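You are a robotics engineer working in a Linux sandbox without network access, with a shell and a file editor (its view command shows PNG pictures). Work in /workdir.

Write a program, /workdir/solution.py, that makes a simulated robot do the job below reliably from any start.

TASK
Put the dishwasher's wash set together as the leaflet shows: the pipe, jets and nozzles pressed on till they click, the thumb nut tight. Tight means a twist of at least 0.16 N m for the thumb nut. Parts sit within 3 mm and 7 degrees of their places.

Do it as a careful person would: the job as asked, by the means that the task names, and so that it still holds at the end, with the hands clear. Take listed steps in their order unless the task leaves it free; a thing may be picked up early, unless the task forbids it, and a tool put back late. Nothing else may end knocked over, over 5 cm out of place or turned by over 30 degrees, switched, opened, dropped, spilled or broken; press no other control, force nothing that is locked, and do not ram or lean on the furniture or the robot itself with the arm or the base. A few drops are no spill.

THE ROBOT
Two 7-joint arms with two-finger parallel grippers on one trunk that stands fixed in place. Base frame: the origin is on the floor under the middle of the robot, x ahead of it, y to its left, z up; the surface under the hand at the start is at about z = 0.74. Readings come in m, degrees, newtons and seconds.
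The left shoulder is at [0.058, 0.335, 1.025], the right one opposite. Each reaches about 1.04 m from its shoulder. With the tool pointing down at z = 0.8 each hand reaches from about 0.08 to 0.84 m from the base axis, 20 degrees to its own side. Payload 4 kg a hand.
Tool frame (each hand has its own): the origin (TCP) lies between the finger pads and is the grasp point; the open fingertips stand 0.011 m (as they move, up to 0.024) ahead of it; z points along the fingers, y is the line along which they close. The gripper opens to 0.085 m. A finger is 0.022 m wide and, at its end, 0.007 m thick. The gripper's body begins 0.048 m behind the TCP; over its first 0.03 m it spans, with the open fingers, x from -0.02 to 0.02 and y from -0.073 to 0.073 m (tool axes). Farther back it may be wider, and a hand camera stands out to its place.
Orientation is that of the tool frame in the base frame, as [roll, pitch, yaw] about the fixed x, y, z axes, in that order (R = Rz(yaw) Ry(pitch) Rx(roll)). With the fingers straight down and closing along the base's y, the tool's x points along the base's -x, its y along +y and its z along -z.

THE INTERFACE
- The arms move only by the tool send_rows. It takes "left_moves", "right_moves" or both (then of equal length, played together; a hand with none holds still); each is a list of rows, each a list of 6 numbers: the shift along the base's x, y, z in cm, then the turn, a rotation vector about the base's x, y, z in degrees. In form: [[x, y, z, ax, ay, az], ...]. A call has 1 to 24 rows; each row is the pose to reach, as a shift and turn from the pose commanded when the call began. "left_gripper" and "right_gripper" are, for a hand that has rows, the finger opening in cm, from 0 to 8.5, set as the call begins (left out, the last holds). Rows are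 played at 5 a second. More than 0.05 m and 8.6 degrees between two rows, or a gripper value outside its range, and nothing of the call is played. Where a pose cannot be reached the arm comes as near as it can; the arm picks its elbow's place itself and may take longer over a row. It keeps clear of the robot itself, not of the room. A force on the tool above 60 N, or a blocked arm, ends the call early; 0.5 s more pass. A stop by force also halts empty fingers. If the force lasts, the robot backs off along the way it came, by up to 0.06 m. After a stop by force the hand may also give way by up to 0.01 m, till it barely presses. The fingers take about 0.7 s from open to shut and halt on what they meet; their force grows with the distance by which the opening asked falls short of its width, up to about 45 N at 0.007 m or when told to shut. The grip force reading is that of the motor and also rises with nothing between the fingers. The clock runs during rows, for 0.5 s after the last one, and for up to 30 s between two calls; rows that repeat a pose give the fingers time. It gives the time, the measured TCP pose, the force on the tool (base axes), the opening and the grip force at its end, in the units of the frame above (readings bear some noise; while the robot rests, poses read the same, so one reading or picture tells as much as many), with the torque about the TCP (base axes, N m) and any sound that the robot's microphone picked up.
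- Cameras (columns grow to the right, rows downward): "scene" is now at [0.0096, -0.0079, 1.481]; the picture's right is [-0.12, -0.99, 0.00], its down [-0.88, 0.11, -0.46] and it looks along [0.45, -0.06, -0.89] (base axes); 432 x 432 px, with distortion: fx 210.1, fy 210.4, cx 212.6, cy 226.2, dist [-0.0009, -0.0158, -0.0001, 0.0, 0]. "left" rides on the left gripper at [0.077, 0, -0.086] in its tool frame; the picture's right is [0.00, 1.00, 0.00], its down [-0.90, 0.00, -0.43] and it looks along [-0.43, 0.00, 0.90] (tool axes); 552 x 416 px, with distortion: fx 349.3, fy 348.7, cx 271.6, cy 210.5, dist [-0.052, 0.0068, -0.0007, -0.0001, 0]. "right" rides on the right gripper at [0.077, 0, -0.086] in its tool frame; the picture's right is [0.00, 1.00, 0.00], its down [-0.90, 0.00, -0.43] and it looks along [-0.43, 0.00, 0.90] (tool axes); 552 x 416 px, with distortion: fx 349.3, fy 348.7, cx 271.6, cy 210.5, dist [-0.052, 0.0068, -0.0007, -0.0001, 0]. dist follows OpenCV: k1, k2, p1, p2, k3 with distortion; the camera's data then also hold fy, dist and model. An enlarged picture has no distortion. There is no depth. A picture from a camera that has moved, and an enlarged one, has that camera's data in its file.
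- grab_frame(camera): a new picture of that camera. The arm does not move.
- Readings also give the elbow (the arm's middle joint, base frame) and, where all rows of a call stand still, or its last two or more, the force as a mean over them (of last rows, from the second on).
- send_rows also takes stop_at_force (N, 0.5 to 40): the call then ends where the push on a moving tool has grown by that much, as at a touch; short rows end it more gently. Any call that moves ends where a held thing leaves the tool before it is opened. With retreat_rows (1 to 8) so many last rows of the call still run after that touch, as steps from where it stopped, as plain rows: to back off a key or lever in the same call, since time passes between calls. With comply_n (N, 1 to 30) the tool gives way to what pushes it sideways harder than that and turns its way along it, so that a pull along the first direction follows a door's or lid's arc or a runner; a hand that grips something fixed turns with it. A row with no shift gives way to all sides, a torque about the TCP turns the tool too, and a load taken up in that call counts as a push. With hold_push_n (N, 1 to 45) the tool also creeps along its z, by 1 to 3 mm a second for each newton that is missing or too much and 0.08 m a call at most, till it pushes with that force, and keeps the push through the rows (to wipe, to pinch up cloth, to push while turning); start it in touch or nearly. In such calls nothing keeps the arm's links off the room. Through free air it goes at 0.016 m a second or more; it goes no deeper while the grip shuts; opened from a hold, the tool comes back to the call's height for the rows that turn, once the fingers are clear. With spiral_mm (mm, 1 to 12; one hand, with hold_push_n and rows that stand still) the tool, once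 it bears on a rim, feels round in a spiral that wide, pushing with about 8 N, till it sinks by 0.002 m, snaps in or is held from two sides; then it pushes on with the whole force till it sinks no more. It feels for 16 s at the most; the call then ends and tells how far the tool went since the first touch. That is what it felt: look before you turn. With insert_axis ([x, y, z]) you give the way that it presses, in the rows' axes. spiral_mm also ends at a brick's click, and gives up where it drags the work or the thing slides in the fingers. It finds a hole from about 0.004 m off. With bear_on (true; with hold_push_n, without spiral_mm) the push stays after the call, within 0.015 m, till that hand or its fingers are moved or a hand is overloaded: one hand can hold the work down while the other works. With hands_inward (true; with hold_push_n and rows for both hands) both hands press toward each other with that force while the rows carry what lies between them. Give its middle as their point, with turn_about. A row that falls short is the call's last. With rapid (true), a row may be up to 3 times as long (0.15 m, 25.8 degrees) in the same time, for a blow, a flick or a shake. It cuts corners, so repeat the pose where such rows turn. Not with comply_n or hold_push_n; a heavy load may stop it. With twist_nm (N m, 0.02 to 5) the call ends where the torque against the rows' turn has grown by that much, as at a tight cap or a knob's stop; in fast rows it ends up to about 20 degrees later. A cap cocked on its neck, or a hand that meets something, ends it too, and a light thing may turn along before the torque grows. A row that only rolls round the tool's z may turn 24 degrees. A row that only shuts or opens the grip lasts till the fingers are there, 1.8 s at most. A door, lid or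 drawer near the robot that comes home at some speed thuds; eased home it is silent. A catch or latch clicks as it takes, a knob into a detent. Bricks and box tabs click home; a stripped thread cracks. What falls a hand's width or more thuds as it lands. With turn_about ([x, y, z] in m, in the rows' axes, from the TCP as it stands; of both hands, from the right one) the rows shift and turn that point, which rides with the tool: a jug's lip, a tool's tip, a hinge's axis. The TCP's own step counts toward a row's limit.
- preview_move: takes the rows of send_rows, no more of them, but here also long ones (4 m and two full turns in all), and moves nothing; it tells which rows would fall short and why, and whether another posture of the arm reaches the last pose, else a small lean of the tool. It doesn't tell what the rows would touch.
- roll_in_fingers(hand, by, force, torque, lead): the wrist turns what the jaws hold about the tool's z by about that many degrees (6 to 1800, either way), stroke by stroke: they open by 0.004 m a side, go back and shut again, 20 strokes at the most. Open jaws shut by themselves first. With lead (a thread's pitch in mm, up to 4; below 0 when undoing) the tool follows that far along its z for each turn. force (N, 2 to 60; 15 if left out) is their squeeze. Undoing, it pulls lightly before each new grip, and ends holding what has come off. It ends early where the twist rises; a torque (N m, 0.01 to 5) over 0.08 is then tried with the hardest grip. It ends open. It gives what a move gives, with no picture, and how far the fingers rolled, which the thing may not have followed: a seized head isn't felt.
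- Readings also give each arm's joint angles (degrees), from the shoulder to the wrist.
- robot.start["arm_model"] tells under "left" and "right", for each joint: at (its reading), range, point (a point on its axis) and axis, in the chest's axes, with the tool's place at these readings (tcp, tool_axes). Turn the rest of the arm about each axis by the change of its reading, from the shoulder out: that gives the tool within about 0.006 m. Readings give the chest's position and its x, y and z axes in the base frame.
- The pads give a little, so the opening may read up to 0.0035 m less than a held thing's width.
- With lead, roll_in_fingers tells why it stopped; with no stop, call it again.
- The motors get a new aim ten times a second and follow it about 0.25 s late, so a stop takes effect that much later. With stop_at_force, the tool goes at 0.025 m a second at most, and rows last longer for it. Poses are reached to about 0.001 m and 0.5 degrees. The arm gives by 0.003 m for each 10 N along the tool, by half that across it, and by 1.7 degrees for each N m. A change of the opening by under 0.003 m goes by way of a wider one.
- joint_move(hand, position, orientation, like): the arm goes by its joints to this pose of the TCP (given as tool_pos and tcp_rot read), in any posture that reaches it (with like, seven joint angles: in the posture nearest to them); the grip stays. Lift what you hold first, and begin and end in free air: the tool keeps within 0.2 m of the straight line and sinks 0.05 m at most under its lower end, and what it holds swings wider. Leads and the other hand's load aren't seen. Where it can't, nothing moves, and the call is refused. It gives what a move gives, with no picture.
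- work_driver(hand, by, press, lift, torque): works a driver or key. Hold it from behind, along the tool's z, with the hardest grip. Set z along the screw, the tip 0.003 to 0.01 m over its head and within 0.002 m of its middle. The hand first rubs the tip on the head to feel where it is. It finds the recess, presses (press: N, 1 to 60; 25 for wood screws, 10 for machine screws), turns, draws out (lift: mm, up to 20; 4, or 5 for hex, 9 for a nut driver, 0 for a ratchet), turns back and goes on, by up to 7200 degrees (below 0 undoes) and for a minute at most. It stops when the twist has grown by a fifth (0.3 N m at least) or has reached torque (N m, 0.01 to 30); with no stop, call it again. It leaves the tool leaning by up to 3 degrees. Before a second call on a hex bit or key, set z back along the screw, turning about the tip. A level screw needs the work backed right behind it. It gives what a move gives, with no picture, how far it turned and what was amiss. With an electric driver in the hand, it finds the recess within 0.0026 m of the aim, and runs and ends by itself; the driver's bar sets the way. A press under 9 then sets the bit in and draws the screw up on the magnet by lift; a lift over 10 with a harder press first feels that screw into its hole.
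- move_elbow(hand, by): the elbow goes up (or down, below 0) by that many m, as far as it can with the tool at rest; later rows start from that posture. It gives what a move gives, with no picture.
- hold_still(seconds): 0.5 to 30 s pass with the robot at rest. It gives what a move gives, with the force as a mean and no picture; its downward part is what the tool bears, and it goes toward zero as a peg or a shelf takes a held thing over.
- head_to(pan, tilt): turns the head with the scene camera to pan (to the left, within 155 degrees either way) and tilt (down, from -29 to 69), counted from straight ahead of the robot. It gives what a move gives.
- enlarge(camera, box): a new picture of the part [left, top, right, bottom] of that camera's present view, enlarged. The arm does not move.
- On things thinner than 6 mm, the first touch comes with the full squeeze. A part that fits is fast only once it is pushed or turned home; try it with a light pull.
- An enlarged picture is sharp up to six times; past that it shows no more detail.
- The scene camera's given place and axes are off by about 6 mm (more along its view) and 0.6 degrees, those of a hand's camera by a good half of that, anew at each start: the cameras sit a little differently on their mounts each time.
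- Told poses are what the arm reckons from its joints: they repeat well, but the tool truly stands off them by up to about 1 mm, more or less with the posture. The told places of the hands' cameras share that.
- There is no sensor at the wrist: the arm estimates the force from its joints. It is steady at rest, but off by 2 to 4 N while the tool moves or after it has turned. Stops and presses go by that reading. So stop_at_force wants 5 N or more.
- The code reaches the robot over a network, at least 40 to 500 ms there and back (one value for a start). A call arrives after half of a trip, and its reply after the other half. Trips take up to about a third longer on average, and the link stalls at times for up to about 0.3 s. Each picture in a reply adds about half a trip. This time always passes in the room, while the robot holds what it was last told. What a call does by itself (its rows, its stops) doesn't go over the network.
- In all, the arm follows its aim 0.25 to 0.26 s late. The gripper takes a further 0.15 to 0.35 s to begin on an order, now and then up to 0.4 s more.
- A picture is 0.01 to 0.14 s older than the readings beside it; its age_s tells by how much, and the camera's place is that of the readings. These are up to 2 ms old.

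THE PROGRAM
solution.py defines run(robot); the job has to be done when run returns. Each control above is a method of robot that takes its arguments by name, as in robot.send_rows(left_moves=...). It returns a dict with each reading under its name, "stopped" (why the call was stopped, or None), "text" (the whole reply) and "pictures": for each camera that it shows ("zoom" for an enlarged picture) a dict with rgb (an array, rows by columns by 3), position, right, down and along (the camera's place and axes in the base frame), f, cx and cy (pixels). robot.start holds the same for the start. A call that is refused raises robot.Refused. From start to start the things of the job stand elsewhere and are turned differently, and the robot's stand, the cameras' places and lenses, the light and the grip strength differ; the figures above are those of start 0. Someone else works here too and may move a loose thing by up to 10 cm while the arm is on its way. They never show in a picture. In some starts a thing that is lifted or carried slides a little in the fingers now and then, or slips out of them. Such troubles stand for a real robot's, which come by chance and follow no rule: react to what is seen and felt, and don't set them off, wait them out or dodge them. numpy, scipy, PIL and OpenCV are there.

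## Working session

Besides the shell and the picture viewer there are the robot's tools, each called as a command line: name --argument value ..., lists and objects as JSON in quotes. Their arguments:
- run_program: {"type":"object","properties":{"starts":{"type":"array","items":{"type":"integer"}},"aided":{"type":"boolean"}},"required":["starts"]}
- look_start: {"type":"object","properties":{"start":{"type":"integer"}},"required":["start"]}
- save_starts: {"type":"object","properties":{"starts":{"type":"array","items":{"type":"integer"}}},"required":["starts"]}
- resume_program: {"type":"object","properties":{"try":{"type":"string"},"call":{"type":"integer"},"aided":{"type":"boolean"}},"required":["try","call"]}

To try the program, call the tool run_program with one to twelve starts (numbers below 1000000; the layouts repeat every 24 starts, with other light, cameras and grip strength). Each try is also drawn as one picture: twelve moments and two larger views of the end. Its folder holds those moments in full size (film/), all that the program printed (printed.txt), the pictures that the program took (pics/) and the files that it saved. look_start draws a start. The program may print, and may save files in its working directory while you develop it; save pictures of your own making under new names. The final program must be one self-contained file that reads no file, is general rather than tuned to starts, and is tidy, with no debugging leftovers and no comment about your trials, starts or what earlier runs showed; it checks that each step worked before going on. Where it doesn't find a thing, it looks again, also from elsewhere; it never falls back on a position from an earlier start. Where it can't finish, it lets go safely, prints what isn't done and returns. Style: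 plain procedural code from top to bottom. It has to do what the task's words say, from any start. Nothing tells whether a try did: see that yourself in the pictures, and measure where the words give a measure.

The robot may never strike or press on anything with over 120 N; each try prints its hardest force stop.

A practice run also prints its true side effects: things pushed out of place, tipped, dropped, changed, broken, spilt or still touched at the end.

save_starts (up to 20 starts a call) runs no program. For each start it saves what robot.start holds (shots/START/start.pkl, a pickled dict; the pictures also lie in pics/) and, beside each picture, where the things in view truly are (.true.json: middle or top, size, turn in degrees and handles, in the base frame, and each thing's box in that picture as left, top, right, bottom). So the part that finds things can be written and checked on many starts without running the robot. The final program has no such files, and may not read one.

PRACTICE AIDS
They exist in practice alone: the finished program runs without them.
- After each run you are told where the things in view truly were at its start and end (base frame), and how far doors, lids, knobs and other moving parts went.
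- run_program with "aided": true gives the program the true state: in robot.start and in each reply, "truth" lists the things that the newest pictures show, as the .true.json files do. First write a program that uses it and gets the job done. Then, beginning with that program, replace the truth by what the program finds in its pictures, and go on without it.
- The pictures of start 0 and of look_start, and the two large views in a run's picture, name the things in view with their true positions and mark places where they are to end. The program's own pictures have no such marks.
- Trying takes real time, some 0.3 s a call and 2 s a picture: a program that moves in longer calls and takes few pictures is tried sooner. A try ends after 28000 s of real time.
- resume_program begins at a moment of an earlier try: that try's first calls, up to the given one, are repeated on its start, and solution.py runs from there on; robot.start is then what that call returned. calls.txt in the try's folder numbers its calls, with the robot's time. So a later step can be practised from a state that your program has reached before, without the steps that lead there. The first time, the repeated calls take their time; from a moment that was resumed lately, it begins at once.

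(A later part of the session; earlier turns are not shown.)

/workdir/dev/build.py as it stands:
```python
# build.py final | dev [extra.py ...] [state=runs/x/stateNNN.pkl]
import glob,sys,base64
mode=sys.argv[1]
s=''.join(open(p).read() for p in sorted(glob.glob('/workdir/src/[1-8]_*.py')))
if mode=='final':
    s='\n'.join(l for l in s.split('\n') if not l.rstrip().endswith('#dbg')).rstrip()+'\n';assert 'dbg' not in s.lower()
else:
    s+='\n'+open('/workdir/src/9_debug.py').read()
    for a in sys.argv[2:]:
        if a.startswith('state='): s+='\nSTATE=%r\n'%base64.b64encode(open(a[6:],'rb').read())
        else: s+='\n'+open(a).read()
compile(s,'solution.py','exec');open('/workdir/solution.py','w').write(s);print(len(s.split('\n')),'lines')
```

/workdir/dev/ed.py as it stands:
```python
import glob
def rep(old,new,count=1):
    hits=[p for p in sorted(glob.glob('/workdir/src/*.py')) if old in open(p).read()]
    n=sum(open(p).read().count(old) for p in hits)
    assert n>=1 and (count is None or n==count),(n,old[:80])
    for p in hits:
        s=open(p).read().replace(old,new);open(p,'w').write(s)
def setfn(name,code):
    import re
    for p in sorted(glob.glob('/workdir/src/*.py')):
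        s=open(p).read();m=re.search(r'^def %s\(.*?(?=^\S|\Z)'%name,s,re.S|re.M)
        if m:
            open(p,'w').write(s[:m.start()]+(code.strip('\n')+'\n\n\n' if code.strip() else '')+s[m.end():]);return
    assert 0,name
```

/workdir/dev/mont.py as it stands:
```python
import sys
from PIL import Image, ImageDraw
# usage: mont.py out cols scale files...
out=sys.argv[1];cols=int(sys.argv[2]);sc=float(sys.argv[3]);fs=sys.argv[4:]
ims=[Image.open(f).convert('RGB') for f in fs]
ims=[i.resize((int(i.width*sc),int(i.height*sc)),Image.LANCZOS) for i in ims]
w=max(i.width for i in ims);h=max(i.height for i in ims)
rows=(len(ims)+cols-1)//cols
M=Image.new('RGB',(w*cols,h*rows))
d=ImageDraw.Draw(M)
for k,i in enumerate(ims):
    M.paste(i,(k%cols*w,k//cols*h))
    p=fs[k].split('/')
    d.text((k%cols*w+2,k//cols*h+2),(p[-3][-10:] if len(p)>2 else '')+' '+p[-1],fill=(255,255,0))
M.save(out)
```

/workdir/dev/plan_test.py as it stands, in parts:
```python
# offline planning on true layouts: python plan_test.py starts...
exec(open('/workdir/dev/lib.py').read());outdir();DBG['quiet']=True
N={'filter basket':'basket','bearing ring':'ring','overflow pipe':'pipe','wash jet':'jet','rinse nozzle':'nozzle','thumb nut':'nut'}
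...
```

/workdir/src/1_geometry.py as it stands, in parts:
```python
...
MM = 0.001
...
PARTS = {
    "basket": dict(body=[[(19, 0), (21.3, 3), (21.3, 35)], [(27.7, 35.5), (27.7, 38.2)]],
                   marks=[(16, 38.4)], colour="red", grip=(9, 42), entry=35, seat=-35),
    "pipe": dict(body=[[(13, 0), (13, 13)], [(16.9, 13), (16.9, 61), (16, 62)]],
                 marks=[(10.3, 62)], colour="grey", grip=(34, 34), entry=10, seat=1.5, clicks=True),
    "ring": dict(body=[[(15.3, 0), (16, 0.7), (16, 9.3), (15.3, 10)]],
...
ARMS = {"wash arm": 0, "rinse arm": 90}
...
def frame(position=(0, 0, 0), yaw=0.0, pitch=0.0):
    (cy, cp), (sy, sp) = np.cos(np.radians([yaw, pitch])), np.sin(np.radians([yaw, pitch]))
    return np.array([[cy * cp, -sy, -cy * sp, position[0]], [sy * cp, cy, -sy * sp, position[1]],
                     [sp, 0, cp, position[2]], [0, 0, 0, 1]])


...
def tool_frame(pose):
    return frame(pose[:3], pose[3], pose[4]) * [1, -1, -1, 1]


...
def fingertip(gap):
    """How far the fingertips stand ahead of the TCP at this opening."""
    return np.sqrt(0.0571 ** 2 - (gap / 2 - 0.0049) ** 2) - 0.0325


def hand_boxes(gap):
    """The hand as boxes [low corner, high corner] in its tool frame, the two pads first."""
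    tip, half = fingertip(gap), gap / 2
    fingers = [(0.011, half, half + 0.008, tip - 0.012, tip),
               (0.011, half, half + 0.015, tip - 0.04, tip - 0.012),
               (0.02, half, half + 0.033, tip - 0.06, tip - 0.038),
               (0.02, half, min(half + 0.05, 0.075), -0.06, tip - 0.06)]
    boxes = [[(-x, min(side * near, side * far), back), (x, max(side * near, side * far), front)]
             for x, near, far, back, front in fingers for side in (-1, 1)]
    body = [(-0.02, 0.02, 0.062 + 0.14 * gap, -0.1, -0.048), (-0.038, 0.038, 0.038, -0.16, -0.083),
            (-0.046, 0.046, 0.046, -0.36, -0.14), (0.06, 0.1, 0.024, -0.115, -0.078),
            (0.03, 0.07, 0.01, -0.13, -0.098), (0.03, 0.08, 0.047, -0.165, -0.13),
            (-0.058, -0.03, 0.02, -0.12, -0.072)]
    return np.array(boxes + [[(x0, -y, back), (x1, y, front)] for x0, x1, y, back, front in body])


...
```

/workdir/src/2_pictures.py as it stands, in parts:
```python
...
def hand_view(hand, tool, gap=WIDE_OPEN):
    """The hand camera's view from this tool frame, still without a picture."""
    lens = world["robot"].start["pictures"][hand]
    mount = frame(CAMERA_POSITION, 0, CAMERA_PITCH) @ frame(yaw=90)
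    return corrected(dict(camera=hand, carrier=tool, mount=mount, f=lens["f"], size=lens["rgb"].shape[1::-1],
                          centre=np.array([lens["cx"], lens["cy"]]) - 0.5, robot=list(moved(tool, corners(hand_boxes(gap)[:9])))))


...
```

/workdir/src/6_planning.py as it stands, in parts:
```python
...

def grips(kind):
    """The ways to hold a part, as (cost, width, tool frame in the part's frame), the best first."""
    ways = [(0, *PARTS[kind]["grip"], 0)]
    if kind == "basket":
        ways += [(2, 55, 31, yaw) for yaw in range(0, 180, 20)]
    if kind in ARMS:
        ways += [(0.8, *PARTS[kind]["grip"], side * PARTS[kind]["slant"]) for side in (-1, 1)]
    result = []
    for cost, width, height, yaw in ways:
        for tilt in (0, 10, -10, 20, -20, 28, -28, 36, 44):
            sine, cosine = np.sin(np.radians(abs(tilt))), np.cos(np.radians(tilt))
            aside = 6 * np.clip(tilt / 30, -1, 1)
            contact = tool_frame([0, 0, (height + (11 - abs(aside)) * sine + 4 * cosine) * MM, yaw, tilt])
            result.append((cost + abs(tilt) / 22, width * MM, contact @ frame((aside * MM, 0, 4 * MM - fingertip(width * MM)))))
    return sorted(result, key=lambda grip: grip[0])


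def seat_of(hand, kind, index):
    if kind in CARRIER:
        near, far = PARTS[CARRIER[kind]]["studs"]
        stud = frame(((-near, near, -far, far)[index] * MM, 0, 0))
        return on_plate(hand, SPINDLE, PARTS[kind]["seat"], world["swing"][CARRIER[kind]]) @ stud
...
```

View /tmp/a.png

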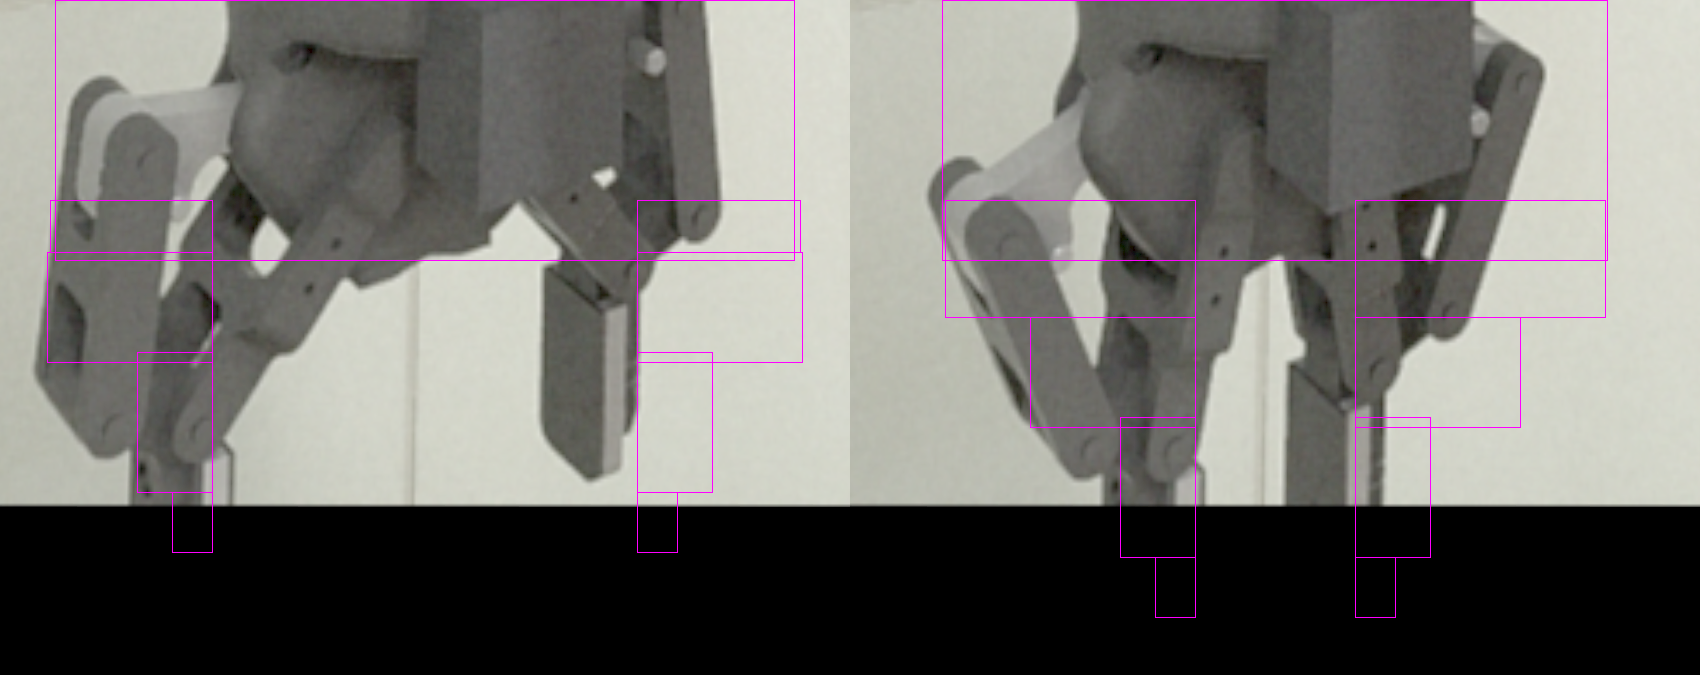

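```bash
cd /workdir && grep -h "lifted" runs/005_start0/printed.txt | cut -c1-120; python - <<'E'
import sys;sys.path.insert(0,'/workdir/dev')
from ed import *
rep('''               (0.011, half, half + 0.015, tip - 0.04, tip - 0.012),
               (0.02, half, half + 0.033, tip - 0.06, tip - 0.038),
''','''               (0.011, half, half + 0.016, tip - 0.028, tip - 0.012),
               (0.012, half, half + 0.024, tip - 0.04, tip - 0.028),
               (0.02, half, half + 0.032, tip - 0.06, tip - 0.04),
''')
rep('hand_boxes(gap)[:9]','hand_boxes(gap)[:11]')
setfn('grips','''
def grips(kind):
    """The ways to hold a part, as (cost, width, tool frame in the part's frame), the best first."""
    width, height = PARTS[kind]["grip"]
    ways = [(0, width, 0, height, 0)]
    if kind == "basket":
        ways += [(2, 55, 0, 31, yaw) for yaw in range(0, 180, 20)]
    if kind in ARMS:
        length, near, far, top = PARTS[kind]["bar"]
        ways += [(0.8, width, 0, height, side * PARTS[kind]["slant"]) for side in (-1, 1)]
        ways += [(cost + 0.7, width, 0, height + 6, yaw) for cost, *_, yaw in ways]
        ways += [(3 + abs(x) / 30, 2 * np.interp(abs(x), [26, length], [near, far]), x, top - 10, 0) for x in (-95, -35, 35, 95)]
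    result = []
    for cost, width, x, height, yaw in ways:
        for tilt in (0, 10, -10, 20, -20, 28, -28, 36, 44):
            sine, cosine = np.sin(np.radians(abs(tilt))), np.cos(np.radians(tilt))
            aside = 6 * np.clip(tilt / 30, -1, 1)
            contact = tool_frame([x * MM, 0, (height + (11 - abs(aside)) * sine + 4 * cosine) * MM, yaw, tilt])
            result.append((cost + abs(tilt) / 22, width * MM, contact @ frame((aside * MM, 0, 4 * MM - fingertip(width * MM)))))
    return sorted(result, key=lambda grip: grip[0])
''')
E
python dev/plan_test.py 9 10 1; python dev/build.py dev
```

```text
lifted 39.7 [485.8, -365.6, 899.7] F [-0.6, 0.3, 0.4] gap 8.1 45.1  
lifted 62.3 [567.3, -558.6, 929.7] F [1.2, 0.4, 0.5] gap 34.0 44.4  
lifted 121.0 [672.1, 345.0, 1026.7] F [1.9, 0.5, -0.3] gap 29.2 44.8  
lifted 145.1 [480.1, 125.9, 1030.2] F [-2.7, 1.0, -3.4] gap 42.2 44.6  
lifted 170.6 [575.1, 313.8, 960.5] F [-2.6, -2.4, -0.5] gap 18.9 44.5  
9 bas:l10/2.1 bas:r-20/5.0d8 pip:r0/0.7 rin:l-20/2.4d20 was:l0/7.0 jet:l0/0.5 jet:l0/0.6 jet:l0/0.2 jet:l10/1.0 spa:l0/1.2 rin:l36/5.6 noz:l0/0.6 noz:r20/1.3 noz:r0/0.1 noz:r20/1.7 11s
10 bas:r0/1.2 pip:r0/0.7 rin:r20/3.0d20 was:r0/3.3 jet:r0/0.8 jet:r0/0.2 jet:r0/0.2 jet:r28/1.7 spa:r44/3.9 rin:r0/2.2 noz:r0/1.6 noz:r0/0.3 noz:r0/0.3 nut:r0/0.9 7s
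1 bas:l0/1.1 bas:l0/1.1 pip:l0/0.6 rin:l0/1.4d24 was:l-10/3.6d4 jet:l0/0.6 rin:l0/1.0 noz:l-10/1.6 noz:l0/0.6 noz:l0/0.2 noz:l0/0.2 nut:l0/0.5 6s
1428 lines
```

run_program --starts '[2]'

```text
start 2: the program ran to its end; ended at 214 s after 115 calls; force stops 0; side effects: none; picture: runs/010_start2/film.png
truly, at the start (base frame, m): sump plate middle [0.46, -0.003, 0.844], turned -87.0 degrees; filter basket middle [0.63, 0.434, 0.768], turned 162.0 degrees; filter basket middle [0.653, -0.13, 0.768], turned 136.0 degrees; bearing ring middle [0.413, 0.381, 0.745], turned -108.0 degrees; wash arm middle [0.489, 0.293, 0.752], turned -175.0 degrees; spacer middle [0.689, 0.244, 0.752], turned 84.0 degrees; rinse arm middle [0.525, -0.269, 0.75], turned -1.0 degrees; overflow pipe middle [0.425, -0.498, 0.771], turned -38.0 degrees; wash jet middle [0.608, 0.092, 0.748], turned 81.0 degrees; wash jet middle [0.477, 0.522, 0.748], turned 134.0 degrees; wash jet middle [0.511, 0.231, 0.748], turned -97.0 degrees; wash jet middle [0.341, 0.211, 0.748], turned 0.0 degrees; rinse nozzle middle [0.549, -0.432, 0.748], turned -37.0 degrees; rinse nozzle middle [0.363, -0.316, 0.748], turned 65.0 degrees; rinse nozzle middle [0.599, -0.361, 0.748], turned 159.0 degrees; rinse nozzle middle [0.384, -0.429, 0.748], turned -97.0 degrees
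truly, at the end (base frame, m): sump plate middle [0.46, -0.003, 0.844], turned -87.0 degrees; filter basket middle [0.425, -0.115, 0.782], turned 93.0 degrees; filter basket middle [0.414, 0.105, 0.782], turned -87.0 degrees; bearing ring middle [0.48, -0.002, 0.863], turned -149.0 degrees; wash arm middle [0.489, 0.293, 0.752], turned -175.0 degrees; spacer middle [0.689, 0.244, 0.752], turned 84.0 degrees; rinse arm middle [0.525, -0.269, 0.75], turned -1.0 degrees; overflow pipe middle [0.402, -0.006, 0.821], turned 12.0 degrees; wash jet middle [0.477, 0.522, 0.748], turned 134.0 degrees; wash jet middle [0.511, 0.231, 0.748], turned -97.0 degrees; wash jet middle [0.341, 0.211, 0.748], turned 0.0 degrees; rinse nozzle middle [0.549, -0.432, 0.748], turned -37.0 degrees; rinse nozzle middle [0.363, -0.316, 0.748], turned 65.0 degrees; rinse nozzle middle [0.384, -0.429, 0.748], turned -97.0 degrees; thumb nut middle [0.697, -0.297, 0.748], turned 97.0 degrees
not done wash arm 0
```

```bash
cd /workdir; grep -v " route \| view " runs/010_start2/log.txt | sed -n '/=====/,$p' | cut -c1-210; grep calibrated runs/010_start2/log.txt | cut -c1-140; python dev/mont.py /tmp/a.png 5 0.65 $(ls runs/010_start2/*measure*.jpg)
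```

```text
30 55 ===== ('basket', 0)
30 55 plan right  1.09 0.009 [651.9 -129.5 807.4 y-44 t0] [414.1 104.3 821.4 y93 t0] 0
32 64 seen right wash arm 0.15 (611 -278); rinse arm 0.24 (639 -274); basket 0.97 (653 -130)
33 64 measured basket <652.4 -129.8 740.8 y136.5 t0.0> 0.741
34 64    >  {'stop_at_force': 12} [651.7 -129.4 877.7 y-44 t0] F (-5.1 -2.7 -1) T (0.36 -0.71 0.16) gap 49.3
35 72 gripped (-0.0233 -0.261 0.114) 8.1 (-0.8 -0.2 -0.5)
39 82 held basket (-0.745 0.00206 -0.629) (-2.89e-19 0.113 -2.79e-16) 0.683
40 82 plate 82 <0.1 0.1 -0.5 y0.0 t0.0> 0.988
41 82    >  {'stop_at_force': 12} [414.1 104.5 880.9 y93 t0] F (0.7 1 0) T (-0.19 0.22 -0.14) gap 8.1
41 86 pushed (-0.00643 0.0024 -0.000256) drop 0 False
44 89 seated basket <-0.5 -0.1 1.4 y-0.4 t0.0> 0.757
44 89 ===== ('basket', 1)
44 89 plan left  1.19 0.009 [627.8 432.4 807.4 y-16 t0] [425.4 -115.4 821.4 y-87 t0] 0
47 100 seen left wash arm 0.49 (492 290); rinse arm 0.18 (516 326); basket 0.95 (631 434); jet 0.86 (476 521); pipe 0.45 (637 442)
48 100 measured basket <631.1 433.4 740.8 y161.9 t0.0> 0.708
49 100    >  {'stop_at_force': 12} [627.9 432.8 877.4 y-16 t-0] F (1.1 0.7 0.1) T (0.3 0.46 -0.24) gap 49.3
50 107 gripped (-0.184 -0.394 0.614) 8.1 (0.2 1 1.1)
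53 115 held basket (-0.57 0.0893 -0.363) (3.79e-18 0.179 1.19e-16) 0.683
54 115 plate 83 <0.3 0.1 -0.5 y-0.0 t0.0> 1
55 115    >  {'stop_at_force': 12} [425.7 -116.3 881.5 y-87 t0] F (0.5 -0.2 0.4) T (-0.26 -0.1 0.32) gap 8.1
55 119 pushed (-0.321 0.155 -0.0113) drop 0 False
58 122 seated basket <-0.3 -0.5 0.4 y0.3 t0.0> 0.708
58 122 ===== ('pipe', 0)
58 122 plan right  0.772 0.034 [426.0 -498.8 798.1 y0 t0] [401.8 -6.4 848.6 y48 t0] 0
61 130 seen right wash arm 0.21 (406 -494); rinse arm 0.25 (398 -490); pipe 0.76 (428 -498); spacer 0.72 (403 -498); nozzle 0.69 (384 -429); ring 0.46 (398 -491); nozzle 0.46 (364 -317)
62 130 measured pipe <425.5 -498.0 740.8 y0.0 t0.0> 0.792
63 130    >  {'stop_at_force': 12} [426.0 -498.9 868.4 y0 t-0] F (0.6 -0.3 -1.2) T (-0.04 0.06 0.06) gap 74.1
64 138 gripped (0.427 -0.359 0.31) 32.5 (1.3 -0.9 0.5)
67 144 held pipe (3.09 0.0998 -0.387) (3.69e-17 -1.04 5.95e-15) 0.165
68 144 plate 24 <0.1 -0.3 0.1 y0.0 t0.0> 1
69 144    >  {'stop_at_force': 12} [402.3 -6.2 884.2 y48 t0] F (-1.8 1.1 -0.7) T (-0.29 -0.34 0) gap 32.5 heard: snap stopped in row 2 (right hand): the force on the tool changed by as much as was asked; the co
69 147 pushed (0.433 0.127 17.6) drop 0 True
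72 150 seated pipe <-0.3 0.4 -0.4 y0.0 t0.0> 0.833
72 150 ===== ('ring', 0)
72 150 plan left  1.68 0.032 [412.8 379.8 765.8 y-45 t0] [479.7 -2.4 883.8 y-87 t0] 0.024
75 160 seen left wash arm 0.35 (332 278); rinse arm 0.23 (412 378); ring 0.99 (413 380); jet 0.90 (478 520)
76 160 measured ring <413.7 379.8 740.8 y0.0 t0.0> 0.844
77 160    >  {'stop_at_force': 12} [412.3 379.7 835.3 y-45 t-0] F (0.5 -1.1 0.2) T (0.26 0.05 -0.19) gap 72.5
78 167 gripped (0.0693 -0.271 -0.298) 29.5 (-0.5 -0.4 -0.4)
81 173 held ring (-0.586 -0.068 -1.75) (-1.23e-17 1.61 -1.18e-16) 0.73
82 173 plate 64 <0.0 0.3 -0.1 y-0.1 t0.0> 1
83 173    >  {'stop_at_force': 12} [480.5 -3.7 999.4 y-87 t-0] F (-1.5 0.6 -1.6) T (-0.21 -0.22 0.07) gap 29.5
83 178 pushed (0.402 0.00408 23.8) drop 24 False
86 182 seated ring <-0.0 0.2 0.3 y-0.0 t0.0> 0.912
86 182 ===== ('wash arm', 0)
86 182 plan left  1.81 0.042 [487.7 290.0 771.3 y6 t0] [479.7 -2.4 900.1 y-87 t0] 0.008
88 187 seen left wash arm 0.74 (468 290); rinse arm 0.11 (488 270); jet 0.95 (511 231); jet 0.51 (340 210)
89 187 measured wash arm <488.8 293.0 740.0 y6.0 t0.0> 0.565
89 187 plan left  1.38 0.042 [467.7 290.1 771.3 y6 t0] [479.7 -2.4 900.1 y-87 t0] 0.008
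91 191 seen left wash arm 0.70 (440 286); rinse arm 0.14 (396 298); jet 0.95 (511 230); jet 0.82 (342 210)
92 191 measured wash arm <475.3 290.7 740.0 y6.6 t0.0> 0.237
102 195 seen scene wash arm 0.97 (487 291); rinse arm 0.99 (525 -269); jet 0.93 (341 211); jet 0.91 (511 231); jet 0.90 (475 521); nozzle 0.88 (384 -429); nozzle 0.88 (363 -315); nut 0.86 (697 -297); nozzle 0.8
102 195 plan left  1.96 0.042 [487.2 290.7 771.3 y6 t0] [479.7 -2.4 900.1 y-87 t0] 0.008
104 204 seen left wash arm 0.74 (475 291); rinse arm 0.14 (391 266); jet 0.95 (511 231); jet 0.50 (341 210)
105 204 measured wash arm <488.7 292.8 740.0 y6.7 t0.0> 0.559
115 209 seen scene wash arm 0.98 (487 291); rinse arm 0.99 (525 -269); jet 0.93 (341 210); jet 0.91 (511 232); jet 0.90 (475 521); nozzle 0.89 (363 -316); nozzle 0.87 (548 -432); nozzle 0.87 (384 -429); jet 0.8
115 209 ===== end
21 34 calibrated left 4 q 0.987 <459.9 -4.2 789.7 y-87.2 t0.0> (-1.32 1.58 -4.61) (-0.0674 0.0225 -0.198 0.0359 0.0808 -0.0741) [np.float64(
30 55 calibrated right 4 q 0.997 <459.7 -3.5 789.8 y-87.1 t0.0> (0.377 3.59 6.7) (0.191 -0.0639 0.316 -0.0142 -0.00335 -0.0229) [np.float64(
```

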